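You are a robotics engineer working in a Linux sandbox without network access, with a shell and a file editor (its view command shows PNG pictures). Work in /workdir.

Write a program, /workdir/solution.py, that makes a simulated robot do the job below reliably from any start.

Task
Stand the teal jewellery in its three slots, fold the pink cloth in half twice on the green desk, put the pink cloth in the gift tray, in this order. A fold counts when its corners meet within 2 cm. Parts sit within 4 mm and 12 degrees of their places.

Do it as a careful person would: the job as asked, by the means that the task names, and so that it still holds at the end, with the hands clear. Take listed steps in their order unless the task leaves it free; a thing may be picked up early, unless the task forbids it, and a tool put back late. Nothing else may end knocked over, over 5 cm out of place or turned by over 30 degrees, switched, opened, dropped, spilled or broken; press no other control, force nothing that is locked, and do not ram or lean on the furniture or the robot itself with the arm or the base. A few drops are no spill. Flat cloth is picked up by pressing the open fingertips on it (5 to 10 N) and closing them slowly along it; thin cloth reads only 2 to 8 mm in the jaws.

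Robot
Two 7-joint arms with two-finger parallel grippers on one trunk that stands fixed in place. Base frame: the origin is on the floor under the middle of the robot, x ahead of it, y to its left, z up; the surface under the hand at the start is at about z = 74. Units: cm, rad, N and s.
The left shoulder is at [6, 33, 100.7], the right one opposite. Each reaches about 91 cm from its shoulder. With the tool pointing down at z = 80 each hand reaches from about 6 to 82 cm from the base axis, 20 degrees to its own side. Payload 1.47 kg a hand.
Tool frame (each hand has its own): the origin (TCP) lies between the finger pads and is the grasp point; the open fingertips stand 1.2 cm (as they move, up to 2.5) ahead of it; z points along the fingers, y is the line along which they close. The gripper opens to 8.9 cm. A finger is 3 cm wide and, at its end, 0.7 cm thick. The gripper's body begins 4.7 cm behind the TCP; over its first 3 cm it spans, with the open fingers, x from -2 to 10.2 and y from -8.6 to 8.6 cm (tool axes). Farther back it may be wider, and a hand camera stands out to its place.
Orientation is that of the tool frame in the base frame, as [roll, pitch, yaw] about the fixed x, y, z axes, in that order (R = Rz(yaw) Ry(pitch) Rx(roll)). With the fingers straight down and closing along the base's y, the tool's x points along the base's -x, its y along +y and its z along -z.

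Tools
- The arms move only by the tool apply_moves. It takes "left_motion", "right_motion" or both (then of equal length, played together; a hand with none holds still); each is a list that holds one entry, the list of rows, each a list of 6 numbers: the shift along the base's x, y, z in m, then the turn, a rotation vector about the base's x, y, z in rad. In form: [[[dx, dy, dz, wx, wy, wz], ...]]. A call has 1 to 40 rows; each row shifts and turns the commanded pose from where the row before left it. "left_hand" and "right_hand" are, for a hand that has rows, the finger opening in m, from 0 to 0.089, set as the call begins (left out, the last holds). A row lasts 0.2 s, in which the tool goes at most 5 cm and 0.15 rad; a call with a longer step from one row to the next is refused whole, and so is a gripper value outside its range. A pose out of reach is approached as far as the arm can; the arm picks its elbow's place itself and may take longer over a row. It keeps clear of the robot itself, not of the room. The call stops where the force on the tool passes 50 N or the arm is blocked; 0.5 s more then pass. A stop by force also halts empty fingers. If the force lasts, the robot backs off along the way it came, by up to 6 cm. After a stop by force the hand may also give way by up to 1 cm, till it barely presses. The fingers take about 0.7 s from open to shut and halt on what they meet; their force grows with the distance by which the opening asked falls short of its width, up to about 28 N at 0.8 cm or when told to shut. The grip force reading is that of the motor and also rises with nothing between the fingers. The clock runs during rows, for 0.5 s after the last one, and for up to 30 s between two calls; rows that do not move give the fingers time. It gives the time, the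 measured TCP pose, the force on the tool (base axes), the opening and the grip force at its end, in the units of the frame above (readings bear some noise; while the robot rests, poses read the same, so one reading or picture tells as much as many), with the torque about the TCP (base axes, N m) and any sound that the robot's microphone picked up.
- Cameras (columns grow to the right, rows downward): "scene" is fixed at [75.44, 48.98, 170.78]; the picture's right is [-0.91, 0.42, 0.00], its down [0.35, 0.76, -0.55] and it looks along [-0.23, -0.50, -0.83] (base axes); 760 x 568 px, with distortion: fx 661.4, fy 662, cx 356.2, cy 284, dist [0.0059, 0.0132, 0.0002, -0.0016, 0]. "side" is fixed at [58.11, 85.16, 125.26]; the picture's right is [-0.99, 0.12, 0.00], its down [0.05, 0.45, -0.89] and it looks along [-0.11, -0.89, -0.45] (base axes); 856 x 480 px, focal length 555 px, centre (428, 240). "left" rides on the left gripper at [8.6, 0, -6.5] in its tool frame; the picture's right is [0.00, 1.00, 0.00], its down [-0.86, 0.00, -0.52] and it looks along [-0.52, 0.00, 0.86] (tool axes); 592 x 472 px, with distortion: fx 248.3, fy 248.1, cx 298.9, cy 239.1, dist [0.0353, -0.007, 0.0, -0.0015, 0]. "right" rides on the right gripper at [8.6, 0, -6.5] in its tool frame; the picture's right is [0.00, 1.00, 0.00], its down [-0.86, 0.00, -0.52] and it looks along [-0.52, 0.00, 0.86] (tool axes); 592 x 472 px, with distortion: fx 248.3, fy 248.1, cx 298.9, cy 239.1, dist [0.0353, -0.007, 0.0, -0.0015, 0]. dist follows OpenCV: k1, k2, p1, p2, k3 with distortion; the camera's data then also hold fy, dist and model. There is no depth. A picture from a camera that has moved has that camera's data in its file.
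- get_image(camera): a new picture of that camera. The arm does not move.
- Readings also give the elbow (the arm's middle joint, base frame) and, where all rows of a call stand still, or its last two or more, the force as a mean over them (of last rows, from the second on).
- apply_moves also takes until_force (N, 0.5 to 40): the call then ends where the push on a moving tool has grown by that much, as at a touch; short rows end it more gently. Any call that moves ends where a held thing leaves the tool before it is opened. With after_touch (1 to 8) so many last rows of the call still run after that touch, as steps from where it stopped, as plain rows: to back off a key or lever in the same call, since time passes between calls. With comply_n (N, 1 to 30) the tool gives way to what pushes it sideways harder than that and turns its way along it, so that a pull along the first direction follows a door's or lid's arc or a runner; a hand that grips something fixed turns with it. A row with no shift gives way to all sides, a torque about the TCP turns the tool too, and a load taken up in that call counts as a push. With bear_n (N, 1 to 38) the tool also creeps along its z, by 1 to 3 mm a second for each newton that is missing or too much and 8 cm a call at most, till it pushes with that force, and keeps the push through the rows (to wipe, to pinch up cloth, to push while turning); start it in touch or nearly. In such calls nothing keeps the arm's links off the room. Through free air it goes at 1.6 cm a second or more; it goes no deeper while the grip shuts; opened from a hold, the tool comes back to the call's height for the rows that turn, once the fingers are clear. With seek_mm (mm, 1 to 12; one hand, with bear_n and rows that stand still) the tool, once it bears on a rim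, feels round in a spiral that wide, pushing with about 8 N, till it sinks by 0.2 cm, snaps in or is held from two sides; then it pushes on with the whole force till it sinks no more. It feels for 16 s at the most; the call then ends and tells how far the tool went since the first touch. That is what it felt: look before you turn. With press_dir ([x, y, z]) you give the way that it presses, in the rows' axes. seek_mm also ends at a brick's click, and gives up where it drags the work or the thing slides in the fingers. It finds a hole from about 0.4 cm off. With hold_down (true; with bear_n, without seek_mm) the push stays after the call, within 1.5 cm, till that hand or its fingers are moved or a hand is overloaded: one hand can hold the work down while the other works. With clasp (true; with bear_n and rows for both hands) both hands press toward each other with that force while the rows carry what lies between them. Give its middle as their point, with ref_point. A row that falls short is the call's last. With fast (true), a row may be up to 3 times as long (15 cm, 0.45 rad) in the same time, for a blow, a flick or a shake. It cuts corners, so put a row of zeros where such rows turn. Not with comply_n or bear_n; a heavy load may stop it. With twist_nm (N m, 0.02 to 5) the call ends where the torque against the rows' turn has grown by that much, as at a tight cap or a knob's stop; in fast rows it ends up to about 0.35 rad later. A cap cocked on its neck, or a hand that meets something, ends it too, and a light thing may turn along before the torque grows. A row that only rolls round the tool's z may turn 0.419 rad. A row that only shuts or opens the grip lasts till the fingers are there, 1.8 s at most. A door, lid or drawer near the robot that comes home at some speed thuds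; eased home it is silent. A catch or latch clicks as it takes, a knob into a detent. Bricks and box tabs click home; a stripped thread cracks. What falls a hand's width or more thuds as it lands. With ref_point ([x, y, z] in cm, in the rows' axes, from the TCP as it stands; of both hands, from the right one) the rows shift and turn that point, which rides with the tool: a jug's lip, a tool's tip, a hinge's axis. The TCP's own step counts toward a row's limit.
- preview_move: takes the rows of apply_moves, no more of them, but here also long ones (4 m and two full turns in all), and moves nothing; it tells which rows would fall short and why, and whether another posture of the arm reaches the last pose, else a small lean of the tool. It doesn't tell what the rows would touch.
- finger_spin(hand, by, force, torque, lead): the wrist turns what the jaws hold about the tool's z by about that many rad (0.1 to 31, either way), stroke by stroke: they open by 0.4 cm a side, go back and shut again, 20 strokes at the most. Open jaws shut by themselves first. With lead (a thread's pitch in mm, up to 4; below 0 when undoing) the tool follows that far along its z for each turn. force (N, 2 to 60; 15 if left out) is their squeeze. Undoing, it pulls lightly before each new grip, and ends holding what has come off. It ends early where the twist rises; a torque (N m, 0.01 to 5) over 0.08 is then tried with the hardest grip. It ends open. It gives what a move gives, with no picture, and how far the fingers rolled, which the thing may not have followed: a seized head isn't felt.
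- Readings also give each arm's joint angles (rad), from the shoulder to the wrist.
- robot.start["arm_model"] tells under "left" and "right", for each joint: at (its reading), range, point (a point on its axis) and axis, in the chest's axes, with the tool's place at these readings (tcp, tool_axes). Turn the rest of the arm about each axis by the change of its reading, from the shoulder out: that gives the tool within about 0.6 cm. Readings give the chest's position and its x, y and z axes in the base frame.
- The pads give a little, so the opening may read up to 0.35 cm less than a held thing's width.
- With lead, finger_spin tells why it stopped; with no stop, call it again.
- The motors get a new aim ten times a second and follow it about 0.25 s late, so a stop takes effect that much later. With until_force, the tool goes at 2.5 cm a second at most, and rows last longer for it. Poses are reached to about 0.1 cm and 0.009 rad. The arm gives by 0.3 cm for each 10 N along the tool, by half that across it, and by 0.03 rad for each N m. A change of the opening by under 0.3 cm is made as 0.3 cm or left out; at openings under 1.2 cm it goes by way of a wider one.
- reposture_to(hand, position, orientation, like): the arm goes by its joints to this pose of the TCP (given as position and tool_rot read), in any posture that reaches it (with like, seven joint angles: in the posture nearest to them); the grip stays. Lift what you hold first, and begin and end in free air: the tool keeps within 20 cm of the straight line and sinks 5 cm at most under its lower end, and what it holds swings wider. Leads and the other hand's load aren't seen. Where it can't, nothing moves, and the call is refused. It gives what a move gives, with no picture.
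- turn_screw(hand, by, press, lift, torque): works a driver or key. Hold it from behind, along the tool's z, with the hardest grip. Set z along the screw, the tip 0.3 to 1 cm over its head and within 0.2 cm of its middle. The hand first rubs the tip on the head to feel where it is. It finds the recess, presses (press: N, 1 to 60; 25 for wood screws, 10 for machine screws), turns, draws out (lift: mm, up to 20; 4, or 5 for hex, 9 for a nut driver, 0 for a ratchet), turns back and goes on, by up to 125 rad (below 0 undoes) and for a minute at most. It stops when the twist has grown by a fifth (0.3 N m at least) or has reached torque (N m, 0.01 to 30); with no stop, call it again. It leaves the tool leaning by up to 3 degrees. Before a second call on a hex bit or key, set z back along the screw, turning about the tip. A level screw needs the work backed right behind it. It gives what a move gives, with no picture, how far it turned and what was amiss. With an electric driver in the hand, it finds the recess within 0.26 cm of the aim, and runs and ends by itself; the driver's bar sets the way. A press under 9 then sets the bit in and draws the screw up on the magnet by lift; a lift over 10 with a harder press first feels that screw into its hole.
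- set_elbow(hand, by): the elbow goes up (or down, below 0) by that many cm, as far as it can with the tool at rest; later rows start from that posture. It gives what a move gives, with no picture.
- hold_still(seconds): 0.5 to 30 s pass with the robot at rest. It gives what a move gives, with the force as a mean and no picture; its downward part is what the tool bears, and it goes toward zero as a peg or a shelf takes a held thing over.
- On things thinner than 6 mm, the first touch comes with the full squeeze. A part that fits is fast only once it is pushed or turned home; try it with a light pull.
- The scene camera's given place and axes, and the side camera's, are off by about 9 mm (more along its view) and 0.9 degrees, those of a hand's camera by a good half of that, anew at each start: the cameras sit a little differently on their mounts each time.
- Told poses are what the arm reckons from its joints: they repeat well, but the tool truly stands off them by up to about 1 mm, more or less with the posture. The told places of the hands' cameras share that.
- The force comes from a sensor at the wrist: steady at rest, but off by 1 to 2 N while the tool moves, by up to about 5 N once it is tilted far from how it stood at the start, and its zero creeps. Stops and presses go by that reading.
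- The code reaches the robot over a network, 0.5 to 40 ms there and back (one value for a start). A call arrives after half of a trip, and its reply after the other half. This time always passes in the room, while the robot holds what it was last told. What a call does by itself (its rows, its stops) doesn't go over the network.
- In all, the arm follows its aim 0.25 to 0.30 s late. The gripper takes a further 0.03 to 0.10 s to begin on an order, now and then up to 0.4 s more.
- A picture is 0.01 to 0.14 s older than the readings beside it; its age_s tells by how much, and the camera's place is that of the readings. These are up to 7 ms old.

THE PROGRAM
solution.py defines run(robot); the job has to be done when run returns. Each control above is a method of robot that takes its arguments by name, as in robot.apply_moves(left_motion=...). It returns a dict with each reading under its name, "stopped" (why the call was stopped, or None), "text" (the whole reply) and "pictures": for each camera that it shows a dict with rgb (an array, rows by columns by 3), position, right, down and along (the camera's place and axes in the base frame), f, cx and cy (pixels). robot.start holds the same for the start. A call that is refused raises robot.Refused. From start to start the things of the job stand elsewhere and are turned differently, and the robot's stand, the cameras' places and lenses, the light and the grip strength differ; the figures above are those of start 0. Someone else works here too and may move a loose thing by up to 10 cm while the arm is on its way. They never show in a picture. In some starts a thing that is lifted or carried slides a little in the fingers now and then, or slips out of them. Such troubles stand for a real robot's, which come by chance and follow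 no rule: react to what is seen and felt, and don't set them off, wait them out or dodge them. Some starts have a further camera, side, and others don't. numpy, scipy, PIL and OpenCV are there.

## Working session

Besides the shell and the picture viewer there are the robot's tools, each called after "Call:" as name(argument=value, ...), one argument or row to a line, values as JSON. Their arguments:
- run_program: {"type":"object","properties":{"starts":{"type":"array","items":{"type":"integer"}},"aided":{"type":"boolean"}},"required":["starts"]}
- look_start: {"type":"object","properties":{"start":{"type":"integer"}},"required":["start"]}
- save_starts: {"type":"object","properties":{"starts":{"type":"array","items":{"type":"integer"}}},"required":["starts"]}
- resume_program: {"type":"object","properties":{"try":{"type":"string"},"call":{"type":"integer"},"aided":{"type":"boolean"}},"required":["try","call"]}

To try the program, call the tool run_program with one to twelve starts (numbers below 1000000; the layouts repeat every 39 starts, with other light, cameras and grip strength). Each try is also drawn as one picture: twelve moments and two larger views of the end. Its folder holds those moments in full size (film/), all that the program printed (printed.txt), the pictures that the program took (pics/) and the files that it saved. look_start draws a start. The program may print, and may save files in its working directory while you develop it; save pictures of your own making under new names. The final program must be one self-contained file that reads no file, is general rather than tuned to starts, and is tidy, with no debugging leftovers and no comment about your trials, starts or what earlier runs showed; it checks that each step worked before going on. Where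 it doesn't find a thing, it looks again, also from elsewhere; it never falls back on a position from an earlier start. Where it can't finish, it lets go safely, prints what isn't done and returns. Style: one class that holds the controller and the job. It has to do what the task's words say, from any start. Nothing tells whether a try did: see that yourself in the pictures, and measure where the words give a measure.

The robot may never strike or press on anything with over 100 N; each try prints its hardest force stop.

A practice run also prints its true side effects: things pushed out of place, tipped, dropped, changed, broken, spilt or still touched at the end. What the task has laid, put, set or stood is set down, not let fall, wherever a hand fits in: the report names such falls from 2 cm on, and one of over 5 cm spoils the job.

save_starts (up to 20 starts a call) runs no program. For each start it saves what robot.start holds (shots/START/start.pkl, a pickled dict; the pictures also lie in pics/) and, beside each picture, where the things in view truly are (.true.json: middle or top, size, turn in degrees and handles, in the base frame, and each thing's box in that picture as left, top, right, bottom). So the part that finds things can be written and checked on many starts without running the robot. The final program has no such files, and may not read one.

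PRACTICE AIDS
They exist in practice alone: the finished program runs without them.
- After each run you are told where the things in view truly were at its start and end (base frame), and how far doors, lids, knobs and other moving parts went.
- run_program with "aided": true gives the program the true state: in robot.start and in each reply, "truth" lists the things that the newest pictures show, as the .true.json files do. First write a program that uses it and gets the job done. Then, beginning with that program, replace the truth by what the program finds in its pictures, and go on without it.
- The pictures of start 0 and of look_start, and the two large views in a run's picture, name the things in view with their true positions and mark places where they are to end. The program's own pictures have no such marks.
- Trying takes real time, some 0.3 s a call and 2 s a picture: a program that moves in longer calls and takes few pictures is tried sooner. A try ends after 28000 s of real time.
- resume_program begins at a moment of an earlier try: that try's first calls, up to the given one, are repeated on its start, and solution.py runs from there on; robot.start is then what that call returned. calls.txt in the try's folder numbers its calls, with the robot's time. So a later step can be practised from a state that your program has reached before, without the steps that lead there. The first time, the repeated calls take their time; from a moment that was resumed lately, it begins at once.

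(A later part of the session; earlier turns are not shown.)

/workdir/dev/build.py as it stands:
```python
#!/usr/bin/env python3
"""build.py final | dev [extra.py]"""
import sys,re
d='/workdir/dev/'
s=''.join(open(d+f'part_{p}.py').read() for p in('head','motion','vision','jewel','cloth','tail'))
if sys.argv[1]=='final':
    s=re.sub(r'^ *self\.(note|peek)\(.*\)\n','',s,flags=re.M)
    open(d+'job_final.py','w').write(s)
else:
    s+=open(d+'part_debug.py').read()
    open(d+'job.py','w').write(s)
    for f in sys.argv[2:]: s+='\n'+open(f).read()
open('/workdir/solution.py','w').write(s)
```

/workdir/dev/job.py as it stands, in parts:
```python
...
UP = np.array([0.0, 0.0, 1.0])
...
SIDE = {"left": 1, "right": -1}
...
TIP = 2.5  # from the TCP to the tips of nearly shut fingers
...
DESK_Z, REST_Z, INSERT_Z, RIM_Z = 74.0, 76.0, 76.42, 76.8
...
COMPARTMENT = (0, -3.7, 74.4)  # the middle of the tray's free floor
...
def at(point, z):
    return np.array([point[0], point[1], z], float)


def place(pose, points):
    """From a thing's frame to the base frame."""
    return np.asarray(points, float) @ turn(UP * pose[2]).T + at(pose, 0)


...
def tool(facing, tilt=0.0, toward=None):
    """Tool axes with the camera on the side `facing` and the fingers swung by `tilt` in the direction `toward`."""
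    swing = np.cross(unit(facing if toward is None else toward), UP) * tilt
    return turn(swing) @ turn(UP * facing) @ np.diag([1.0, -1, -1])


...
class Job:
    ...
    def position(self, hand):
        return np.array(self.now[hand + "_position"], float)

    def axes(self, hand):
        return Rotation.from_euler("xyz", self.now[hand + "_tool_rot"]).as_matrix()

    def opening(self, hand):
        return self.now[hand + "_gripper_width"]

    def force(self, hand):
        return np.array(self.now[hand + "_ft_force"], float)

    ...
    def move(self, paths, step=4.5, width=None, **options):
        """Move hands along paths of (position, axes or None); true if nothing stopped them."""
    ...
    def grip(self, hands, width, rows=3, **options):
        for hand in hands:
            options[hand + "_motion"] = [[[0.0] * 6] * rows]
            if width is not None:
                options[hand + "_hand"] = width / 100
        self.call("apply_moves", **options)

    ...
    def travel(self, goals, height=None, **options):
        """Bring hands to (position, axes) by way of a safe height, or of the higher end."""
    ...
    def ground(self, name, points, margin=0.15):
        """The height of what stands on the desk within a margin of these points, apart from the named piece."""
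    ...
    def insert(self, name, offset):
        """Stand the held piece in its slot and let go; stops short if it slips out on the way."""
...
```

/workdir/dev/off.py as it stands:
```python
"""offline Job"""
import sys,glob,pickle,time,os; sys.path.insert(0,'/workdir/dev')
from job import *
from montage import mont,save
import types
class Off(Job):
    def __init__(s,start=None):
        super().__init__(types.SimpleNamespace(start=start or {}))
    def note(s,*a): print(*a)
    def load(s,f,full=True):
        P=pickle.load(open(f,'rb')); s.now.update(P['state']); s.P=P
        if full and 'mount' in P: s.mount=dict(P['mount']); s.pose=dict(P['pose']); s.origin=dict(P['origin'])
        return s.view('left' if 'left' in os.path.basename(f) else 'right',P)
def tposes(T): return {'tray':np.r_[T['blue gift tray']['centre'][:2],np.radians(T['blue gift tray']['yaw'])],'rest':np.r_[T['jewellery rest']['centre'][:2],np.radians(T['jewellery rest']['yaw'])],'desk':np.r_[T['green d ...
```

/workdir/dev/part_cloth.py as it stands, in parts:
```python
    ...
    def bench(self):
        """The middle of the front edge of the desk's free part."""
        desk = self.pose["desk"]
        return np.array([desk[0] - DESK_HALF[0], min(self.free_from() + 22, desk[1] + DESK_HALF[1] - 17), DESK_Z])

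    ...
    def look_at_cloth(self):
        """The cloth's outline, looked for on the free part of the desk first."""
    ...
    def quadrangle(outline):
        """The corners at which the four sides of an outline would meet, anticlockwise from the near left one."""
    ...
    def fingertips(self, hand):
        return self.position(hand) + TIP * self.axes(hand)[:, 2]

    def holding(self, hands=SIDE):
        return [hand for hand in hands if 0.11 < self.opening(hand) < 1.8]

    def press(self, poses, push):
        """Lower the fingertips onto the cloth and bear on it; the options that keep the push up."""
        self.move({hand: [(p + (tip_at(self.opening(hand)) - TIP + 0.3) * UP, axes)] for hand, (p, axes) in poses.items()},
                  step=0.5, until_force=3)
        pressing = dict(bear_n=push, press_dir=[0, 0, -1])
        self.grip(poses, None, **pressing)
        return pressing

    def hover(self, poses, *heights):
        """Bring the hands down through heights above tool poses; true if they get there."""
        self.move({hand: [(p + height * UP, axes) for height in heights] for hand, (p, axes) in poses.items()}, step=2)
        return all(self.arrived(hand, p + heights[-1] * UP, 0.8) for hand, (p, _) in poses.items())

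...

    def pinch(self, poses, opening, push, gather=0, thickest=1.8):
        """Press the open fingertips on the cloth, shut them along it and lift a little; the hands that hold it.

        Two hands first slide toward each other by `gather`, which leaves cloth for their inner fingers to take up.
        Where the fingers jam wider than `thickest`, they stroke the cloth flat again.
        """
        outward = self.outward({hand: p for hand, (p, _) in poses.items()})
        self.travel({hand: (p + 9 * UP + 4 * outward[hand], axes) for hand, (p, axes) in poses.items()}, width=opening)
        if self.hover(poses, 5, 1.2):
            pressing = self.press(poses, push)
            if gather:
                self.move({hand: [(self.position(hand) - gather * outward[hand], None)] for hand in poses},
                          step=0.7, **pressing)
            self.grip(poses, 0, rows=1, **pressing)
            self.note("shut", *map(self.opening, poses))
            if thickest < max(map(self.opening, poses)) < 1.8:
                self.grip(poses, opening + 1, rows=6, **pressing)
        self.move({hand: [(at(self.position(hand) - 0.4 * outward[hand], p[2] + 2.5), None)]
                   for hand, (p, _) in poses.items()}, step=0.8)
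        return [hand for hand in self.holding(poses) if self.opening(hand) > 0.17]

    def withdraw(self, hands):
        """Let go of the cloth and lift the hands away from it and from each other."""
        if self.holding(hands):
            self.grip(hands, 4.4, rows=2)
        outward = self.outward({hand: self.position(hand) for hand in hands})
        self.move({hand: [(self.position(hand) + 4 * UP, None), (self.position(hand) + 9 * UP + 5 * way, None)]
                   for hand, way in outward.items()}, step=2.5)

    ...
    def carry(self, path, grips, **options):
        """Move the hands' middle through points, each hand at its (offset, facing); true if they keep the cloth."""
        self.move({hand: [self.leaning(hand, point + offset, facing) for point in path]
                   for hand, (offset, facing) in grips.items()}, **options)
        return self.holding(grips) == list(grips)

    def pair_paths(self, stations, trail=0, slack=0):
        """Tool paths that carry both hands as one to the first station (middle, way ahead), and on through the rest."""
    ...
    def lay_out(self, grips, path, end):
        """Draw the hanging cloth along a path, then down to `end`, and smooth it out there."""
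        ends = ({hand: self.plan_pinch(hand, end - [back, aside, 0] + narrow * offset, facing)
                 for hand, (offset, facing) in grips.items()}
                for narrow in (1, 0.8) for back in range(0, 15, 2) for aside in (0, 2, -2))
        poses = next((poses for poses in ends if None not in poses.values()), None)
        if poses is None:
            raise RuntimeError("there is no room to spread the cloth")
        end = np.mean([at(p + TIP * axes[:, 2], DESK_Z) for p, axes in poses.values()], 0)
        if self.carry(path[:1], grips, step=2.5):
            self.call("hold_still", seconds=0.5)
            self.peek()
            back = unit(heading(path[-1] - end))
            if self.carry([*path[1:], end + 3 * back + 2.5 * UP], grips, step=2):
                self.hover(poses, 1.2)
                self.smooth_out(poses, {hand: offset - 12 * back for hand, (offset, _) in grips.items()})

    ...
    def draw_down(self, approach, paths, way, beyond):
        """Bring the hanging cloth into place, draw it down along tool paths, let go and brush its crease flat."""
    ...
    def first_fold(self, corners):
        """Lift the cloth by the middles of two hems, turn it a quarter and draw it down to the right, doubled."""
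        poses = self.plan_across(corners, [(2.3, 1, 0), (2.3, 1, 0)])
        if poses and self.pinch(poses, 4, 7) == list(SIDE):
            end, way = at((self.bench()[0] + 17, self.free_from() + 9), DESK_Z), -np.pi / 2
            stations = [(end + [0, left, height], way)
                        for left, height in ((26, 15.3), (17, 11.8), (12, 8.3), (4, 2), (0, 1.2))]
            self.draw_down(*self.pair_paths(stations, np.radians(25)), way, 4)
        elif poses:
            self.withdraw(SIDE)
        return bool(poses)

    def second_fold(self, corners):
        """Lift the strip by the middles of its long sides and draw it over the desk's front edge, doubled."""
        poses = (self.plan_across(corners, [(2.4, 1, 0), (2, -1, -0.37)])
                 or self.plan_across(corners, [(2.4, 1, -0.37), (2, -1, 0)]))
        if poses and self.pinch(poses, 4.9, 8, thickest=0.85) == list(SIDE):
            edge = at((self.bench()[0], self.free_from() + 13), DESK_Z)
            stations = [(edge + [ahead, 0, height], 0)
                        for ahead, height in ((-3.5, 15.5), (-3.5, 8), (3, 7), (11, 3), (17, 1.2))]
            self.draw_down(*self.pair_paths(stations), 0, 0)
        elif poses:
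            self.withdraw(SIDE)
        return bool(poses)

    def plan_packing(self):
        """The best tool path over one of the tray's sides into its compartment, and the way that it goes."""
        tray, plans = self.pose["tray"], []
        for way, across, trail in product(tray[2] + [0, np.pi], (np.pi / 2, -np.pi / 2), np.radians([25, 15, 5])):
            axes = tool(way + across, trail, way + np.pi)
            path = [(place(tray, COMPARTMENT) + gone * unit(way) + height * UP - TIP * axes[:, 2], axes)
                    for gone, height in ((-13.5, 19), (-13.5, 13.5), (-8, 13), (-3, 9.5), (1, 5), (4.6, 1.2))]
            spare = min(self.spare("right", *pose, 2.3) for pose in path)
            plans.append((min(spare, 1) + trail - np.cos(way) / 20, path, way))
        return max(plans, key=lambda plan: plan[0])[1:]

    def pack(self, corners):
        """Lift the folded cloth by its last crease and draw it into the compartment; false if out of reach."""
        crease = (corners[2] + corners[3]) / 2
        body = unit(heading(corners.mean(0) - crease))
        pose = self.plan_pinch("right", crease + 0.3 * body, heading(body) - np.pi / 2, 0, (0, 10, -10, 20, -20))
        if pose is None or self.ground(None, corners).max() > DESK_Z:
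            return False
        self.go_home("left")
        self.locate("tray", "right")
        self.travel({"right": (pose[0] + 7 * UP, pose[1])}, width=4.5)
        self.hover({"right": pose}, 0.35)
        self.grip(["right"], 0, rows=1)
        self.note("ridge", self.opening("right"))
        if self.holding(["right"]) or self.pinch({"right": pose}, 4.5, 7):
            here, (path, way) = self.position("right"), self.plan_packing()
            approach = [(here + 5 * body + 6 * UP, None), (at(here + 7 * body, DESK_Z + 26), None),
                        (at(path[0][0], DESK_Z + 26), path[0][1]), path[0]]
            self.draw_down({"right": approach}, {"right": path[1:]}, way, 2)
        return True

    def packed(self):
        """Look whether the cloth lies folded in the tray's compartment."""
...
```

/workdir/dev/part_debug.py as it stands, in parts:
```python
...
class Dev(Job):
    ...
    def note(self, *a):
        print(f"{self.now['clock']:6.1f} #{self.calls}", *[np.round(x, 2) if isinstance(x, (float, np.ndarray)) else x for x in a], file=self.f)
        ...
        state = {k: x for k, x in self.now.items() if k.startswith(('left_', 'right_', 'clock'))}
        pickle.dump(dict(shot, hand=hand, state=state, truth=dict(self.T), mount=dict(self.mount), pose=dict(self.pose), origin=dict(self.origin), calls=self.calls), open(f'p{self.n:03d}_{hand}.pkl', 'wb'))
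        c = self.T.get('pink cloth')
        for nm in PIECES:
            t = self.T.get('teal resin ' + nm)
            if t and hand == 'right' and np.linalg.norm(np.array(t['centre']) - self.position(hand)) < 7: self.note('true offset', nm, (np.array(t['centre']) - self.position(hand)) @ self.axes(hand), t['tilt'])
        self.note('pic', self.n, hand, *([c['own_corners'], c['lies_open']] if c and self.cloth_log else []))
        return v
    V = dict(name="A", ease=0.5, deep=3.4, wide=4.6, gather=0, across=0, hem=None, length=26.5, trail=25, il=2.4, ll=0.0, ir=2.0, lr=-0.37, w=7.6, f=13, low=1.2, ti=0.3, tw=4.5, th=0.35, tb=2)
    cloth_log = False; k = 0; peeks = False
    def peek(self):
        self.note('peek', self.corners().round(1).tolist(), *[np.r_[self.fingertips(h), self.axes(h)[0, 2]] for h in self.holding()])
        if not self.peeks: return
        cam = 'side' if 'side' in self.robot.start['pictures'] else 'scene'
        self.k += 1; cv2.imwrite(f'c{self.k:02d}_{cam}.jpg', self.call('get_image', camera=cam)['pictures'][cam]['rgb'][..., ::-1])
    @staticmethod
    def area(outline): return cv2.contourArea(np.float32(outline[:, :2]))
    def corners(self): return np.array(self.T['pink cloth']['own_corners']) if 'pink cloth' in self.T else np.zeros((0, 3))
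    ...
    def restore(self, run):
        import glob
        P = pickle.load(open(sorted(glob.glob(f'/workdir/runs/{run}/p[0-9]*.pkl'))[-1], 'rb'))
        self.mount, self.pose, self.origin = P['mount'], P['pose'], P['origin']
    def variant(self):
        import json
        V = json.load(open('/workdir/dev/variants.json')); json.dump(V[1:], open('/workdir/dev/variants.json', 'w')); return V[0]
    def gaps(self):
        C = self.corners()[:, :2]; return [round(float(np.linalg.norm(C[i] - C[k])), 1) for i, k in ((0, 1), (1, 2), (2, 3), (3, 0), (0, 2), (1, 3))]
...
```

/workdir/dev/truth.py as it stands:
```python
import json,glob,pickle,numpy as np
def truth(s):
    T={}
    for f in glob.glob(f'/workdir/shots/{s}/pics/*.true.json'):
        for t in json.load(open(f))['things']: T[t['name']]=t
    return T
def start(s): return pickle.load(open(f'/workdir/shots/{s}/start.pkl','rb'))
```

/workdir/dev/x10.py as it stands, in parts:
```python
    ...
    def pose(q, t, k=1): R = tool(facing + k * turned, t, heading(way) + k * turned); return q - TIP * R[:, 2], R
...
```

```bash
cd /workdir; cp dev/part_cloth.py dev/old_cloth_079.py; python3 - <<'E'
s=open('dev/part_cloth.py').read()
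a=s.index("    def pinch(self"); b=s.index("    def withdraw(")
s=s[:a]+'''    def pinch(self, poses, opening, push, gather=0, narrow=0):
        """Press the open fingertips on the cloth, shut them along it and lift a little; the hands that hold it.

        Two hands first slide toward each other by `gather`, which leaves cloth for their inner fingers to take up.
        From the opening `narrow` on, the fingers shut clear of the desk, on the faces of the ridge they have raised.
        """
        outward = self.outward({hand: p for hand, (p, _) in poses.items()})
        self.travel({hand: (p + 9 * UP + 4 * outward[hand], axes) for hand, (p, axes) in poses.items()}, width=opening)
        if self.hover(poses, 5, 1.2):
            pressing = self.press(poses, push)
            if gather:
                self.move({hand: [(self.position(hand) - gather * outward[hand], None)] for hand in poses},
                          step=0.7, **pressing)
            self.grip(poses, narrow, rows=1, **pressing)
            self.note("shut", *map(self.opening, poses))
            if narrow:
                self.move({hand: [(self.position(hand) + UP, None)] for hand in poses})
                self.peek()
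                self.grip(poses, 0, rows=1)
        self.move({hand: [(at(self.position(hand) - 0.4 * (not narrow) * outward[hand], p[2] + 2.5), None)]
                   for hand, (p, _) in poses.items()}, step=0.8)
        return [hand for hand in self.holding(poses) if self.opening(hand) > 0.17]

'''+s[b:]
s=s.replace("self.pinch(poses, 4, 7) == list(SIDE)","self.pinch(poses, self.V['w1'], 8, narrow=self.V['n1']) == list(SIDE)")
s=s.replace("self.pair_paths(stations, np.radians(25)), way, 4)","self.pair_paths(stations, np.radians(25), self.V['s1']), way, 4)")
s=s.replace("self.pinch(poses, 4.9, 8, thickest=0.85)","self.pinch(poses, self.V['w2'], 8, narrow=self.V['n2'])")
s=s.replace("((-3.5, 15.5), (-3.5, 8), (3, 7), (11, 3), (17, 1.2))]\n            self.draw_down(*self.pair_paths(stations), 0, 0)","((-6, 15.5), (-4, 8), (3, 6), (11, 3), (17, 0.7))]\n            self.draw_down(*self.pair_paths(stations, 0, self.V['s2']), 0, 0)")
s=s.replace("""for gone, height in ((-13.5, 19), (-13.5, 13.5), (-8, 13), (-3, 9.5), (1, 5), (4.6, 1.2))]""","""for gone, height in self.V[self.V['pk']]]""")
s=s.replace("np.radians([25, 15, 5])):\n            axes = tool(way + across","np.radians(self.V['trails'])):\n            axes = tool(way + across")
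s=s.replace("""self.hover({"right": pose}, 0.35)""","""self.hover({"right": pose}, 0.45)""")
s=s.replace("""self.draw_down({"right": approach}, {"right": path[1:]}, way, 2)""","""self.draw_down({"right": approach}, {"right": path[1:]}, way, self.V['tb'])""")
open('dev/part_cloth.py','w').write(s)
s=open('dev/part_debug.py').read()
a=s.index('    V = dict('); b=s.index('    cloth_log = ')
s=s[:a]+'''    V = dict(w1=6.8, n1=3, s1=-0.7, w2=6.8, n2=3, s2=-0.4, pk='R', trails=[15, 5], tb=0.5,
             R=((-14, 19), (-13, 13), (-10, 12.4), (-7.5, 10.2), (-6.5, 7.5), (-5, 4.5), (-3, 2.5), (-1, 1), (6, 0.8)),
             D=((-24, 15), (-19, 11.2), (-14, 7.5), (-10, 5.5), (-7, 3.5), (-4, 1), (6, 0.8)))
'''+s[b:]
s=s.replace("*[np.r_[self.fingertips(h), self.axes(h)[0, 2]] for h in self.holding()])","*[np.r_[self.fingertips(h), self.force(h)] for h in self.holding()])")
open('dev/part_debug.py','w').write(s)
E
cat > dev/x19.py <<'E'
def rel(j):
    C = j.corners(); return f"{(C - C.mean(0))[:, :2].round(1).tolist()} z {np.round(C[:, 2] - 74, 1)} max {max(j.gaps())} top {j.T['pink cloth']['top_z'] - 74:.1f}"
def MAIN(j):
    v = j.variant(); j.restore(v['run']); j.V = dict(j.V, **v); j.peeks = v.get('peeks', False)
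    P = pickle.load(open(f"/workdir/runs/{v['run']}/{v['top']}_top.pkl", 'rb')); j.pose = P['pose']
    print({k: x for k, x in v.items() if k not in ('run', 'top')})
    peek = j.peek
    def p2(): peek(); print('  ', rel(j), *[np.r_[j.opening(h), j.force(h)].round(1) for h in j.holding()])
    j.peek = p2
    j.second_fold(j.quadrangle(P['outline'])); print('F2', rel(j))
    j.pack(j.quadrangle(j.look_at_cloth())); print('P', rel(j)); print(j.packed())
E
echo '[{"run":"064_start221","top":"c11","pk":"R"},{"run":"064_start221","top":"c11","pk":"D"}]' > dev/variants.json; python3 dev/build.py dev dev/x19.py
```

```text
(no output)
```

Call:
resume_program(
  try="064_start221",
  call=215,
  aided=true,
)

```text
start 221: the program ran to its end; ended at 540 s after 34 calls; force stops 0; side effects: none; picture: runs/080_start221/film.png
truly, at the start (base frame, cm): blue gift tray middle [49.5, -17.7, 75.4], turned -14.0 degrees; teal resin bangle middle [37.5, 26.7, 78.2], turned 100.0 degrees; teal resin ring middle [38.8, 19.4, 76.5], turned 100.0 degrees; teal resin pendant middle [39.7, 14.2, 76.7], turned 100.0 degrees; pink cloth middle [61.8, 19.8, 75.6], its own corners [[64.3, 10.0, 74.1], [56.7, 16.1, 74.1], [64.7, 31.3, 74.1], [68.5, 28.9, 74.1]], 27% lying open; green desk top [54.9, -6.2, 74.0], turned -90.0 degrees; gift tray top [48.6, -21.3, 74.4], turned -14.0 degrees; jewellery rest middle [38.4, 21.5, 75.0], turned -80.0 degrees; door lever middle [82.2, 56.2, 102.1], turned to -0.0 degrees (shut 0.0, open 40.0)
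truly, at the end (base frame, cm): blue gift tray middle [49.5, -17.7, 75.4], turned -14.0 degrees; teal resin bangle middle [68.1, -18.7, 78.2], turned 70.0 degrees; teal resin ring middle [65.4, -26.0, 76.5], turned 70.0 degrees; teal resin pendant middle [63.5, -30.9, 76.7], turned 69.0 degrees; pink cloth middle [49.0, -21.2, 74.8], its own corners [[52.9, -30.6, 74.5], [54.1, -29.2, 75.0], [54.3, -29.2, 75.1], [54.6, -28.9, 75.2]], 27% lying open; green desk top [54.9, -6.2, 74.0], turned -90.0 degrees; gift tray top [48.6, -21.3, 74.4], turned -14.0 degrees; jewellery rest middle [66.1, -24.1, 75.0], turned -110.0 degrees
truly, parts that move: door lever turns from 0 (shut) to 40 (open) degrees: -0 at the start, -0 to -0 on the way, -0 at the end
{'pk': 'R'}
   [[-12.5, 0.3], [12.7, 0.0], [12.6, 0.1], [-12.7, -0.5]] z [0.1 0.1 0.1 0.1] max 25.4 top 2.9
   [[-0.1, 0.4], [0.4, -0.2], [0.0, 0.5], [-0.4, -0.5]] z [3.4 3.7 3.1 2.9] max 1.1 top 18.5 [ 0.3 -0.3 -5.   0.1] [ 0.3  0.   5.2 -0.7]
   [[-0.4, 0.2], [1.0, 0.5], [0.2, 0.1], [-0.7, -0.7]] z [0.1 0.1 0.1 0.1] max 2.1 top 3.8 [ 0.3 -1.9 -4.   8.9] [ 0.3 -0.5  3.6  2.2]
F2 [[-0.4, 0.2], [1.0, 0.4], [0.1, 0.0], [-0.8, -0.6]] z [0.1 0.1 0.2 0.1] max 2.0 top 2.0
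   [[-0.1, -0.6], [-0.4, 0.3], [-0.1, -0.0], [0.6, 0.4]] z [6.4 6.  5.5 5.4] max 1.2 top 20.5 [ 0.3  0.  -0.3  0.4]
   [[-1.1, -1.1], [0.1, 0.3], [0.3, 0.3], [0.6, 0.6]] z [0.5 1.  1.1 1.2] max 2.4 top 3.0 [ 0.3  0.2 -0.7  0.9]
P [[-1.1, -1.1], [0.1, 0.3], [0.3, 0.3], [0.6, 0.6]] z [0.5 1.  1.1 1.2] max 2.4 top 3.0
False
```

Call:
resume_program(
  try="064_start221",
  call=215,
  aided=true,
)

```text
start 221: the program ran to its end; ended at 538 s after 34 calls; force stops 0; side effects: none; picture: runs/081_start221/film.png
truly, at the start (base frame, cm): blue gift tray middle [49.5, -17.7, 75.4], turned -14.0 degrees; teal resin bangle middle [37.5, 26.7, 78.2], turned 100.0 degrees; teal resin ring middle [38.8, 19.4, 76.5], turned 100.0 degrees; teal resin pendant middle [39.7, 14.2, 76.7], turned 100.0 degrees; pink cloth middle [61.8, 19.8, 75.6], its own corners [[64.3, 10.0, 74.1], [56.7, 16.1, 74.1], [64.7, 31.3, 74.1], [68.5, 28.9, 74.1]], 27% lying open; green desk top [54.9, -6.2, 74.0], turned -90.0 degrees; gift tray top [48.6, -21.3, 74.4], turned -14.0 degrees; jewellery rest middle [38.4, 21.5, 75.0], turned -80.0 degrees; door lever middle [82.2, 56.2, 102.1], turned to -0.0 degrees (shut 0.0, open 40.0)
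truly, at the end (base frame, cm): blue gift tray middle [49.6, -17.7, 75.4], turned -14.0 degrees; teal resin bangle middle [68.1, -18.7, 78.2], turned 70.0 degrees; teal resin ring middle [65.4, -26.0, 76.5], turned 70.0 degrees; teal resin pendant middle [63.5, -30.9, 76.7], turned 69.0 degrees; pink cloth middle [48.1, -20.9, 74.7], its own corners [[44.0, -12.0, 74.6], [43.2, -12.3, 74.9], [43.2, -12.5, 74.9], [42.9, -12.9, 75.0]], 26% lying open; green desk top [54.9, -6.2, 74.0], turned -90.0 degrees; gift tray top [48.7, -21.3, 74.4], turned -14.0 degrees; jewellery rest middle [66.1, -24.1, 75.0], turned -110.0 degrees
truly, parts that move: door lever turns from 0 (shut) to 40 (open) degrees: -0 at the start, -0 to -0 on the way, -0 at the end
{'pk': 'D'}
   [[-12.4, 0.4], [12.6, -0.1], [12.5, 0.0], [-12.6, -0.4]] z [0.1 0.1 0.1 0.1] max 25.2 top 2.9
   [[-0.2, 0.7], [0.6, -0.7], [0.1, 0.4], [-0.5, -0.2]] z [3.4 3.9 3.1 2.9] max 1.6 top 18.2 [ 0.3 -0.1 -3.5  0.1] [ 0.3  0.   3.5 -0.2]
   [[-0.2, 0.4], [0.8, 0.2], [0.1, -0.1], [-0.8, -0.4]] z [0.1 0.1 0.1 0.1] max 1.7 top 3.6 [ 0.3 -1.6 -3.2  7. ] [ 0.3 -0.8  3.8  4.1]
F2 [[-0.2, 0.4], [0.8, 0.2], [0.1, -0.1], [-0.8, -0.4]] z [0.1 0.1 0.1 0.1] max 1.7 top 2.3
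   [[-0.0, 0.3], [0.4, -0.2], [0.2, 0.2], [-0.5, -0.4]] z [2.6 2.3 1.8 1.5] max 0.9 top 16.4 [0.2 0.3 0.3 0.3]
   [[0.7, 0.4], [-0.1, 0.1], [-0.1, -0.1], [-0.4, -0.5]] z [0.6 0.9 1.  1. ] max 1.4 top 3.0 [ 0.3 -0.3  0.5  0.9]
P [[0.7, 0.4], [-0.1, 0.1], [-0.1, -0.1], [-0.4, -0.5]] z [0.6 0.9 0.9 1. ] max 1.4 top 3.1
True
```

```bash
cd /workdir; python3 - <<'E'
s=open('dev/part_cloth.py').read()
s=s.replace("[(self.position(hand) + UP, None)] for hand in poses})","[(self.position(hand) + self.V['up'] * UP, None)] for hand in poses})")
s=s.replace("(11, 3), (17, 0.7))]","(11, 3), (17, self.V['low']))]")
open('dev/part_cloth.py','w').write(s)
s=open('dev/part_debug.py').read()
s=s.replace("s2=-0.4, pk='R',","s2=-0.1, up=1.6, low=1.6, pk='D',")
open('dev/part_debug.py','w').write(s)
E
echo '[{"run":"064_start221","top":"c11"},{"run":"064_start221","top":"c11","s2":0.1,"up":1.8,"low":1.8}]' > dev/variants.json; python3 dev/build.py dev dev/x19.py
```

```text
(no output)
```

Call:
resume_program(
  try="064_start221",
  call=215,
  aided=true,
)

```text
start 221: the program ran to its end; ended at 537 s after 34 calls; force stops 0; side effects: none; picture: runs/082_start221/film.png
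truly, at the start (base frame, cm): blue gift tray middle [49.5, -17.7, 75.4], turned -14.0 degrees; teal resin bangle middle [37.5, 26.7, 78.2], turned 100.0 degrees; teal resin ring middle [38.8, 19.4, 76.5], turned 100.0 degrees; teal resin pendant middle [39.7, 14.2, 76.7], turned 100.0 degrees; pink cloth middle [61.8, 19.8, 75.6], its own corners [[64.3, 10.0, 74.1], [56.7, 16.1, 74.1], [64.7, 31.3, 74.1], [68.5, 28.9, 74.1]], 27% lying open; green desk top [54.9, -6.2, 74.0], turned -90.0 degrees; gift tray top [48.6, -21.3, 74.4], turned -14.0 degrees; jewellery rest middle [38.4, 21.5, 75.0], turned -80.0 degrees; door lever middle [82.2, 56.2, 102.1], turned to -0.0 degrees (shut 0.0, open 40.0)
truly, at the end (base frame, cm): blue gift tray middle [49.5, -17.7, 75.4], turned -14.0 degrees; teal resin bangle middle [68.1, -18.7, 78.2], turned 70.0 degrees; teal resin ring middle [65.4, -26.0, 76.5], turned 70.0 degrees; teal resin pendant middle [63.5, -30.9, 76.7], turned 69.0 degrees; pink cloth middle [48.4, -20.3, 74.7], its own corners [[45.0, -11.1, 74.5], [44.1, -11.4, 74.8], [44.1, -11.6, 74.9], [43.7, -12.0, 74.9]], 26% lying open; green desk top [54.9, -6.2, 74.0], turned -90.0 degrees; gift tray top [48.6, -21.3, 74.4], turned -14.0 degrees; jewellery rest middle [66.1, -24.1, 75.0], turned -110.0 degrees
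truly, parts that move: door lever turns from 0 (shut) to 40 (open) degrees: -0 at the start, -0 to -0 on the way, -0 at the end
{}
   [[-12.5, 0.3], [12.7, 0.1], [12.6, 0.2], [-12.7, -0.5]] z [0.1 0.1 0.1 0.1] max 25.4 top 3.0
   [[-0.0, 0.7], [0.4, 0.2], [0.5, -0.1], [-0.8, -0.8]] z [2.5 2.9 1.8 1.7] max 1.6 top 17.6 [ 0.3  0.  -1.8 -0.2] [ 0.3  0.   2.  -0.2]
   [[0.3, 1.0], [0.7, 0.4], [-0.4, -0.6], [-0.6, -0.8]] z [0.1 0.2 0.1 0.2] max 2.0 top 3.7 [ 0.3 -0.5 -0.7  1.7] [ 0.3 -0.3  1.3  1.8]
F2 [[0.3, 1.0], [0.6, 0.4], [-0.4, -0.6], [-0.6, -0.8]] z [0.1 0.2 0.1 0.2] max 2.0 top 2.5
   [[-0.5, 0.7], [0.8, -0.0], [0.8, -0.3], [-1.1, -0.2]] z [2.5 2.1 1.4 1.4] max 1.9 top 16.3 [0.2 0.2 0.4 0.3]
   [[0.8, 0.4], [-0.1, 0.1], [-0.1, -0.1], [-0.5, -0.5]] z [0.5 0.9 0.9 1. ] max 1.6 top 3.1 [0.2 0.1 0.2 1.5]
P [[0.8, 0.4], [-0.1, 0.1], [-0.1, -0.1], [-0.5, -0.5]] z [0.5 0.8 0.9 0.9] max 1.6 top 3.0
True
```

Call:
resume_program(
  try="064_start221",
  call=215,
  aided=true,
)

```text
start 221: the program ran to its end; ended at 536 s after 34 calls; force stops 0; side effects: none; picture: runs/083_start221/film.png
truly, at the start (base frame, cm): blue gift tray middle [49.5, -17.7, 75.4], turned -14.0 degrees; teal resin bangle middle [37.5, 26.7, 78.2], turned 100.0 degrees; teal resin ring middle [38.8, 19.4, 76.5], turned 100.0 degrees; teal resin pendant middle [39.7, 14.2, 76.7], turned 100.0 degrees; pink cloth middle [61.8, 19.8, 75.6], its own corners [[64.3, 10.0, 74.1], [56.7, 16.1, 74.1], [64.7, 31.3, 74.1], [68.5, 28.9, 74.1]], 27% lying open; green desk top [54.9, -6.2, 74.0], turned -90.0 degrees; gift tray top [48.6, -21.3, 74.4], turned -14.0 degrees; jewellery rest middle [38.4, 21.5, 75.0], turned -80.0 degrees; door lever middle [82.2, 56.2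, 102.1], turned to -0.0 degrees (shut 0.0, open 40.0)
truly, at the end (base frame, cm): blue gift tray middle [49.5, -17.7, 75.4], turned -14.0 degrees; teal resin bangle middle [68.1, -18.7, 78.2], turned 70.0 degrees; teal resin ring middle [65.4, -26.0, 76.5], turned 70.0 degrees; teal resin pendant middle [63.5, -30.9, 76.7], turned 69.0 degrees; pink cloth middle [48.8, -21.5, 74.8], its own corners [[45.3, -12.5, 74.5], [42.8, -13.5, 75.5], [43.0, -13.2, 75.6], [44.2, -14.1, 74.8]], 27% lying open; green desk top [54.9, -6.2, 74.0], turned -90.0 degrees; gift tray top [48.6, -21.3, 74.4], turned -14.0 degrees; jewellery rest middle [66.1, -24.1, 75.0], turned -110.0 degrees
truly, parts that move: door lever turns from 0 (shut) to 40 (open) degrees: -0 at the start, -0 to -0 on the way, -0 at the end
{'s2': 0.1, 'up': 1.8, 'low': 1.8}
   [[-12.3, 0.6], [12.6, -0.2], [12.4, -0.2], [-12.6, -0.2]] z [0.1 0.1 0.1 0.1] max 25.2 top 3.0
   [[0.0, 0.0], [0.4, 0.4], [0.1, 0.4], [-0.5, -1.0]] z [2.6 2.5 1.7 1.6] max 1.7 top 16.9 [ 0.3 -0.5 -0.3 -0.1] [0.2 0.  0.6 0.1]
   [[0.3, 0.7], [0.5, 0.4], [-0.3, -0.0], [-0.6, -1.1]] z [0.7 0.6 0.6 0.6] max 2.0 top 3.1 [ 0.3 -0.5 -0.5  0.9] [ 0.2 -0.3  0.7  1.6]
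F2 [[0.3, 0.6], [0.5, 0.4], [-0.3, 0.0], [-0.6, -1.1]] z [0.7 0.6 0.7 0.6] max 1.9 top 2.2
   [[0.3, 0.8], [0.7, -0.3], [0.1, -0.8], [-1.0, 0.3]] z [3.6 1.1 0.9 3.2] max 1.8 top 17.0 [0.3 0.3 0.3 0.3]
   [[1.5, 0.8], [-1.0, -0.2], [-0.8, 0.1], [0.4, -0.8]] z [0.5 1.5 1.6 0.8] max 2.7 top 3.0 [ 0.3 -0.2  0.4  0.7]
P [[1.5, 0.8], [-1.0, -0.2], [-0.8, 0.1], [0.4, -0.8]] z [0.5 1.5 1.6 0.8] max 2.7 top 2.3
False
```

```bash
cd /workdir; cat > dev/t_mesh.py <<'E'
import glob,pickle,numpy as np,sys,cv2
sys.path.insert(0,'/workdir'); import solution as S
D=[];Z=[]
for f in glob.glob('/workdir/runs/*/c*_top.pkl'):
    P=pickle.load(open(f,'rb')); o=P['outline']; C=P['corners']
    if o is None or len(C)<4 or cv2.contourArea(np.float32(o[:,:2]))/29.2**2<0.9: continue
    Q=S.Job.quadrangle(o)
    for i,c in enumerate(C):
        d=np.linalg.norm(Q[:,:2]-c[:2],axis=1).min()
        D.append((i%2,d,c[2]-74))
D=np.array(D); print(len(D))
for p in (0,1):
    m=(D[:,0]==p)&(D[:,2]<0.35); print(p,np.histogram(D[m,1],np.arange(0,9,0.3))[0])
print(np.histogram(D[:,2],np.arange(0,5,0.2))[0])
T=[]
for f in glob.glob('/workdir/runs/0[5-8]*/p*_left.pkl'):
    P=pickle.load(open(f,'rb')); c=P['truth'].get('pink cloth')
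    if c and c['lies_open']>0.8: T.append(c['top_z']-74)
print(np.histogram(T,np.arange(0.05,6,0.2))[0])
E
python3 dev/t_mesh.py
```

```text
552
0 [23 70 50 15  7  4  2  4  1  2  3  2  0  0  0  0  0  0  1  1  0  0  0  0  0  0  0  0  0]
1 [33 57 40  6  9 10 11 15  3  1  1  5  6  2  0  0  0  0  2  3  0  1  1  0  0  0  0  0  0]
[321  69  70  28  11  20  10  12   6   3   0   0   0   0   0   0   0   0   0   0   0   0   0   0]
[ 0  0  1  7 23 22 18 30 25 19 17  7  9  6  1  0  0  0  2  0  0  0  0  0  0  0  0  0  0]
```

```bash
cd /workdir; grep -n "def " dev/part_jewel.py dev/part_vision.py | cut -d: -f2- | tr -s ' ' | tr '\n' ';'; echo; awk '/def park_rest/,/def put_back/' dev/part_jewel.py; awk '/def ground/,/def [a-fh-z]/' dev/part_jewel.py; cat dev/t_dry.py
```

```text
3: def stand(self, name, pose=None):;8: def seat(self, name):;13: def others(self, name):;18: def rims(self, view, name, centre, axis):;26: def silhouette(self, view, name, centre, axis):;32: def likeness(self, view, name, centre, axis):;38: def teal_blobs(self, view, name):;47: def fit_piece(self, views, name, near, shape, starts):;58: def misfits(x):;67: def spot_stray(self, name, near):;86: def find_stray(self, name, near):;88: def shape(x):;108: def holds(self, hand, width):;111: def take(self, hand, position, axes, width, opening):;124: def face_pose(self, name, centre, facing, tilt):;130: def plan_piece(self, name, *places):;132: def best(centre, axis, tilt):;143: def look_closely(self, thing, position, axes, back, height, **options):;155: def on_rest(self, name):;169: def take_by_faces(self, name, centre, axis):;178: def ground(self, name, points, margin=0.15):;190: def headroom(self, name, position, axes, opening):;197: def take_across(self, hand, name, centre, axis):;214: def set_down(self, hand,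 name):;226: def hand_over(self, name, offset):;251: def take_stray(self, name, near):;266: def feel_into_slot(self, name, home, axes):;287: def insert(self, name, offset):;312: def in_slot(self, name):;323: def stand_piece(self, name):;345: def stand_jewellery(self):;359: def plan_hold(self, name, goal, view=None):;364: def hold(point, facing, tilt):;365: def tool_pose(pose):;380: def relocate(self, name, goal, lift):;407: def lift_between(self, start, goal):;415: def park_rest(self):;436: def put_back(self):;3: def picture(self, hand):;6: def view(self, hand, shot):;28: def camera(self, view, mount=None):;33: def project(self, view, points, mount=None):;45: def sample(image, pixels):;50: def from_above(self, view, low, high, cell, z, *layers):;57: def on_desk(self, points, margin=0.0):;60: def match(self, view, name, centre, span, yaws, cell):;71: def slide(layer, stencil):;94: def edges(self, view, name, pose, reach):;127: def misfit(self, edges, pose, mount=None):;131: def fit(self, view, name, pose, reaches=(0.8, 0.4, 0.2), share=0.55):;141: def search(self, view, name):;156: def find_desk(self, views):;171: def calibrate(self, views):;185: def unpack(x):;188: def misfits(x):;199: def overview(self, hand, y):;202: def locate(self, name, hand):;217: def survey(self):;
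    def park_rest(self):
        """Set the empty rest aside, so that the desk's left part is free for the cloth."""
        desk, tray, rest = (self.pose[name] for name in ("desk", "tray", "rest"))
        body = [(x, y, 0) for x in (-10.5, -5, 0, 5, 10.5) for y in (-3, 3)]
        options = []
        for yaw in rest[2] + np.radians(np.arange(-90, 91, 15)):
            centres = np.mgrid[-22:12:1.5, -42:10:1.5, 0:1].reshape(3, -1).T + at(desk, 0)
            points = centres[:, None] + place((0, 0, yaw), body)
            free = self.on_desk(points, 1).all(1) & (gap_to_box(tray, TRAY_HALF, points).min(1) > 3)
            free &= np.linalg.norm(centres - at(self.seat("bangle")[0], 0), axis=1) > 13
            for centre, reach_left in zip(centres[free], points[free, :, 1].max(1)):
                cost = 3 * max(reach_left - desk[1] + 5, 0) + np.linalg.norm(centre[:2] - rest[:2]) / 5
                options.append((cost + abs(yaw - rest[2]), np.r_[centre[:2], yaw]))
        options = sorted(options, key=lambda option: option[0])[:300]
        options.sort(key=lambda option: option[0] + 1.5 * self.lift_between(rest, option[1]))
        for _, goal in options:
            if self.plan_hold("rest", goal)[1] > 1:
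                self.origin["rest"] = rest
                return self.relocate("rest", goal, self.lift_between(rest, goal))
        raise RuntimeError("there is no room to set the rest aside")

    def put_back(self):
    def ground(self, name, points, margin=0.15):
        """The height of what stands on the desk within a margin of these points, apart from the named piece."""
        tray, heights = self.pose["tray"], np.full(len(points), DESK_Z)
        heights[gap_to_box(self.pose["rest"], REST_HALF, points) < margin] = REST_Z
        heights[gap_to_box(tray, TRAY_HALF, points) < margin] = RIM_Z
        inside = gap_to_box(tray, np.array(TRAY_HALF) - 0.4 - margin, points) == 0
        heights[inside] = np.where(unplace(tray, points[inside])[:, 1] > 6.15 - margin, INSERT_Z, COMPARTMENT[2])
        for other, centre, axis in self.others(name):
            radius, width = PIECES[other]["radius"], PIECES[other]["width"]
            heights[gap_to_box((*centre[:2], heading(axis)), (width / 2, radius), points) < margin] = centre[2] + radius
        return heights

    def headroom(self, name, position, axes, opening):
from off import *
from truth import *
class Dry(Off):
    V=Dev.V
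    def note(s,*a): pass
    def peek(s): pass
    def __init__(s,T,d):
        super().__init__(); s.pose=tposes(T); s.pose['tray'][:2]+=d; s.seated=list(PIECES); s.worst={}; s.stage=''
        for h in SIDE: s.set(h,HOME[h],tool(0)); s.now[h+'_gripper_width']=0.3; s.now[h+'_ft_force']=[0,0,0]
    def set(s,h,p,R):
        s.now[h+'_position']=p; s.now[h+'_tool_rot']=Rotation.from_matrix(R).as_euler('xyz')
        s.now[h+'_joint angles']=[0,0,0,2,0,1,SIDE[h]*wrap(swing_and_facing(R)[1]-bearing(h,p))]
    def call(s,control,**k):
        if control=='apply_moves':
            hs=[h for h in SIDE if h+'_motion' in k]
            for h in hs:
                if h+'_hand' in k: s.now[h+'_gripper_width']=max(k[h+'_hand']*100,0.3)
            for i in range(len(k[hs[0]+'_motion'][0])):
                for h in hs:
                    r=np.array(k[h+'_motion'][0][i]); p=s.position(h)+100*r[:3]; R=turn(r[3:])@s.axes(h); s.set(h,p,R)
                    B=p+np.r_[hull(s.opening(h)),[(x,0,z) for x in (3,6,9) for z in (-6.5,)]]@R.T; g=s.ground(None,B,1.0); c=(B[:,2]-g)[g>74.5]
                    for key,val in (('clear',c.min() if len(c) else 9),('reach',spare_reach(h,p,R))):
                        s.worst[s.stage,key]=min(s.worst.get((s.stage,key),(9,)),(val,h[0],str(p.round()),str(R[:,2].round(1)),round(np.degrees(swing_and_facing(R)[1]))))
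        return dict(stopped=None)
    def relocate(s,name,goal,lift): s.pose[name]=goal
    def locate(s,*a): pass
def rect(c,w,d): return np.array([at(c,74)+[x*d/2,y*w/2,0] for x,y in((-1,1),(-1,-1),(1,-1),(1,1))])
rng=np.random.default_rng(int(sys.argv[1]) if len(sys.argv)>1 else 0)
for n in range(39):
    T=truth(n); d=np.zeros(2)
    if len(sys.argv)>1:
        for _ in range(99):
            d=unit(rng.uniform(0,7))[:2]*rng.uniform(4,10); j=Dry(T,d); Q=place(j.pose['tray'],np.array([(x,y,0) for x in(-10.3,10.3) for y in(-14,14)]))
            if j.on_desk(Q,0).all() and gap_to_box(j.pose['tray'],TRAY_HALF,place(j.pose['rest'],[(x,0,0) for x in(-10,0,10)])).min()>3: break
    j=Dry(T,d)
    try: j.park_rest()
    except RuntimeError as e: print(n,e); continue
    b=j.bench(); out=[]
    taken=max(place(j.pose[name], np.array([(-x, y, 0), (x, y, 0), (x, -y, 0), (-x, -y, 0)]))[:, 1].max() for name, (x, y) in (("tray", TRAY_HALF), ("rest", REST_HALF)))
    for st,f,q in (('f1',j.first_fold,rect(b+[17,0,0],29.2,29.2)),('f2',j.second_fold,rect([b[0]+17,j.free_from()+15.5],14.6,29.2)),('pk',j.pack,rect([b[0]+11,j.free_from()+13],14.6,14.6))) if (Y2:=getattr(j,'Y2',-13)) and (Y3:=getattr(j,'Y3',-8)) else ():
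        j.stage=''; j.go_home(*SIDE); j.stage=st
        if not f(q): out.append(st+' NONE')
    out+=[f'{k[0]} {k[1]} {v[0]:.1f} {v[1:]}' for k,v in j.worst.items() if k[0] and v[0]<(1 if k[1]=='clear' else -0.2)]
    if out: print(n,b[:2].round(),f'room {b[1]-taken:.0f}',out)
```

```bash
cd /workdir; python3 - <<'E'
s=open('dev/part_cloth.py').read()
a=s.index("    def plan_packing(self"); b=s.index("    def pack(self")
s=s[:a]+'''    def plan_packing(self):
        """The best tool path that lands the cloth beside the tray and draws it over the rim, and the way that it goes."""
        tray, plans = self.pose["tray"], []
        for way, across, trail in product(tray[2] + [0, np.pi], (np.pi / 2, -np.pi / 2), np.radians([25, 15, 5, -10])):
            axes, frame = tool(way + across, trail, way + np.pi), (*place(tray, COMPARTMENT)[:2], way)
            path = [(place(frame, (gone, 0, COMPARTMENT[2] + height)) - TIP * axes[:, 2], axes)
                    for gone, height in self.V[self.V['pk']]]
            spare = min(self.spare("right", *pose, 2.3) for pose in path)
            landing = self.ground(None, place(frame, np.mgrid[-22:-11:2, -7:8:2, 0:1].reshape(3, -1).T))
            plans.append((min(spare, 1) - abs(trail - 0.25) - (landing > DESK_Z).any() + np.cos(way) / 10, path, way))
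        self.note("plan", [round(p[0], 1) for p in plans])
        return max(plans, key=lambda plan: plan[0])[1:]

'''+s[b:]
s=s.replace('''        if poses is None:
            raise RuntimeError("there is no room to spread the cloth")
''','''        if poses is None:
            self.carry([self.bench() + [15, 0, 30], self.bench() + [15, 0, 2]], grips, step=2.5)
            return
''')
open('dev/part_cloth.py','w').write(s)
s=open('dev/part_debug.py').read()
s=s.replace("s2=-0.1, up=1.6, low=1.6,","s2=-0.2, up=1.4, low=1.5,").replace("(-4, 1), (6, 0.8)))","(-4, 1), (6.5, 0.8)))")
open('dev/part_debug.py','w').write(s)
s=open('dev/t_dry.py').read()
s=s.replace("    def note(s,*a): pass","    def note(s,*a):\n        if a[0]=='plan' and max(a[1])<0.5: print(n,*a)")
open('dev/t_dry.py','w').write(s)
E
python3 dev/build.py dev; cd dev; python3 t_dry.py; grep -n "no room to spread" -B25 ../runs/076_start282/log.txt ../runs/076_start282/printed.txt | tail -5 | cut -c1-200; tail -12 ../runs/076_start282/log.txt | cut -c1-150
```

```text
0 plan [np.float64(-4.2), np.float64(0.1), np.float64(-0.1), np.float64(-0.3), np.float64(-4.2), np.float64(0.1), np.float64(-0.1), np.float64(-0.3), np.float64(-4.7), np.float64(-5.7), np.float64(-7.7), np.float64(-15.0), np.float64(-4.9), np.float64(-6.1), np.float64(-7.7), np.float64(-15.0)]
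1 plan [np.float64(-6.1), np.float64(-7.2), np.float64(-9.9), np.float64(-17.4), np.float64(-6.1), np.float64(-7.2), np.float64(-9.9), np.float64(-17.4), np.float64(-6.4), np.float64(-1.4), np.float64(-0.1), np.float64(-0.3), np.float64(-6.4), np.float64(-1.4), np.float64(-0.1), np.float64(-0.3)]
4 plan [np.float64(-4.5), np.float64(-0.8), np.float64(-0.1), np.float64(-0.3), np.float64(-4.5), np.float64(-0.8), np.float64(-0.1), np.float64(-0.3), np.float64(-10.1), np.float64(-11.3), np.float64(-12.6), np.float64(-14.9), np.float64(-10.1), np.float64(-11.3), np.float64(-12.6), np.float64(-14.9)]
6 plan [np.float64(-12.7), np.float64(-13.7), np.float64(-15.0), np.float64(-19.9), np.float64(-12.7), np.float64(-13.7), np.float64(-15.0), np.float64(-19.9), np.float64(-10.0), np.float64(-5.7), np.float64(-1.8), np.float64(-0.3), np.float64(-10.0), np.float64(-5.7), np.float64(-1.8), np.float64(-0.3)]
7 plan [np.float64(-2.4), np.float64(0.1), np.float64(-0.1), np.float64(-0.3), np.float64(-2.4), np.float64(0.1), np.float64(-0.1), np.float64(-0.3), np.float64(-7.5), np.float64(-8.5), np.float64(-9.8), np.float64(-12.3), np.float64(-7.5), np.float64(-8.5), np.float64(-9.8), np.float64(-12.1)]
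8 plan [np.float64(-0.1), np.float64(0.1), np.float64(-0.1), np.float64(-0.4), np.float64(-inf), np.float64(-inf), np.float64(-inf), np.float64(-inf), np.float64(-0.1), np.float64(-0.9), np.float64(-1.9), np.float64(-6.3), np.float64(-2.8), np.float64(-3.7), np.float64(-4.9), np.float64(-7.2)]
9 plan [np.float64(-inf), np.float64(-inf), np.float64(-inf), np.float64(-inf), np.float64(-11.9), np.float64(-8.1), np.float64(-4.6), np.float64(0.1), np.float64(-8.6), np.float64(-12.0), np.float64(-15.9), np.float64(-22.1), np.float64(-8.6), np.float64(-12.0), np.float64(-15.9), np.float64(-22.1)]
9 [50. 21.] room 22 ["f1 clear 1.0 ('r', '[54.  3. 78.]', '[ 0.3  0.4 -0.8]', 0)"]
11 plan [np.float64(-5.8), np.float64(-6.8), np.float64(-8.1), np.float64(-10.5), np.float64(-3.7), np.float64(-4.5), np.float64(-5.6), np.float64(-8.1), np.float64(-0.2), np.float64(0.1), np.float64(-0.1), np.float64(-0.4), np.float64(-0.2), np.float64(0.1), np.float64(-0.1), np.float64(-0.4)]
11 [25. 14.] room 22 ["f1 clear 0.8 ('l', '[55. -1. 77.]', '[-0.   0.4 -0.9]', 0)"]
16 [30. 16.] room 20 ["f1 clear 0.8 ('l', '[60.  0. 77.]', '[-0.   0.4 -0.9]', 0)"]
22 plan [np.float64(-inf), np.float64(-inf), np.float64(-inf), np.float64(-inf), np.float64(-6.4), np.float64(-4.0), np.float64(-2.1), np.float64(-0.4), np.float64(-3.9), np.float64(-6.1), np.float64(-8.8), np.float64(-13.2), np.float64(-inf), np.float64(-inf), np.float64(-inf), np.float64(-inf)]
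24 plan [np.float64(-4.6), np.float64(-0.9), np.float64(-0.1), np.float64(-0.3), np.float64(-4.6), np.float64(-0.9), np.float64(-0.1), np.float64(-0.3), np.float64(-10.4), np.float64(-11.5), np.float64(-12.9), np.float64(-15.3), np.float64(-10.4), np.float64(-11.5), np.float64(-12.9), np.float64(-15.3)]
25 plan [np.float64(-inf), np.float64(-inf), np.float64(-inf), np.float64(-inf), np.float64(-1.8), np.float64(-2.1), np.float64(-2.7), np.float64(-3.8), np.float64(-0.2), np.float64(0.0), np.float64(-0.1), np.float64(-0.4), np.float64(-inf), np.float64(-inf), np.float64(-inf), np.float64(-inf)]
26 [30. 22.] room 23 ["f2 reach -0.7 ('l', '[26. 20. 84.]', '[-0.  0. -1.]', 90)"]
29 plan [np.float64(-7.1), np.float64(-8.3), np.float64(-9.6), np.float64(-12.2), np.float64(-7.1), np.float64(-8.3), np.float64(-9.6), np.float64(-12.2), np.float64(-1.4), np.float64(0.1), np.float64(-0.1), np.float64(-0.3), np.float64(-1.4), np.float64(0.1), np.float64(-0.1), np.float64(-0.3)]
31 plan [np.float64(-0.1), np.float64(0.1), np.float64(-0.1), np.float64(-0.5), np.float64(-0.1), np.float64(0.1), np.float64(-0.1), np.float64(-0.5), np.float64(-5.5), np.float64(-6.8), np.float64(-8.2), np.float64(-11.1), np.float64(-5.5), np.float64(-6.8), np.float64(-8.2), np.float64(-11.1)]
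35 plan [np.float64(-15.6), np.float64(-10.6), np.float64(-5.9), np.float64(-0.3), np.float64(-15.6), np.float64(-10.6), np.float64(-5.9), np.float64(-0.3), np.float64(-11.4), np.float64(-14.2), np.float64(-19.0), np.float64(-26.6), np.float64(-11.4), np.float64(-14.2), np.float64(-19.0), np.float64(-26.6)]
../runs/076_start282/printed.txt:1:Stopped: there is no room to spread the cloth.
    892.6 #446 apply r n6 [59.1  -4.25 76.76] F [0.2 0.3 0. ] w 8.89 0.0 q [ 0.16  0.74  0.41  1.63 -0.36  0.84  0.73] 
    894.2 #447 apply r n3 [59.08 -4.25 76.76] F [0.7 0.1 0.1] w 6.01 19.6 q [ 0.16  0.74  0.41  1.63 -0.36  0.84  0.73] 
    898.9 #448 apply r n21 [55.81 13.7  77.56] F [ 0.7  0.4 -0.8] w 6.01 19.5 q [ 0.4   1.07  0.64  1.11 -0.62  1.13 -0.52] 
    900.6 #449 apply r n5 [55.78 13.71 76.77] F [ 0.6  0.1 -0.9] w 6.01 19.2 q [ 0.4   1.09  0.63  1.1  -0.62  1.12 -0.53] stopped in row 5 (right han
    902.1 #450 apply r n3 [55.78 13.72 76.78] F [ 0.3  0.1 -0.1] w 8.89 0.1 q [ 0.4   1.09  0.63  1.1  -0.62  1.12 -0.53] 
    903.6 #451 apply r n4 [55.74 13.74 84.77] F [0.3 0.  0.2] w 8.89 0.1 q [ 0.41  0.98  0.66  1.05 -0.56  1.26 -0.56] 
    906.0 #452 apply r n9 [54.36 15.18 97.94] F [0.4 0.2 0.2] w 8.89 0.1 q [ 0.49  0.79  0.57  0.97 -0.4   1.38  0.16] 
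 906.0 #453 pic 60 right
 906.0 #453 relocated rest [ 0.03  0.07 -0.  ]
    910.0 #454 apply l n15 [ 33.98  40.03 104.02] F [0.5 0.2 0.4] w 2.97 0.1 q [-0.64 -0.69  0.29  2.4   0.18  1.42 -0.45] 
    910.0 #454 apply r n15 [ 33.88 -38.01 104.05] F [0.  0.4 0.1] w 8.89 0.2 q [-0.32 -0.69  0.11  2.42  0.06  1.4  -0.25] 
 910.0 #454 real 2424.93
```

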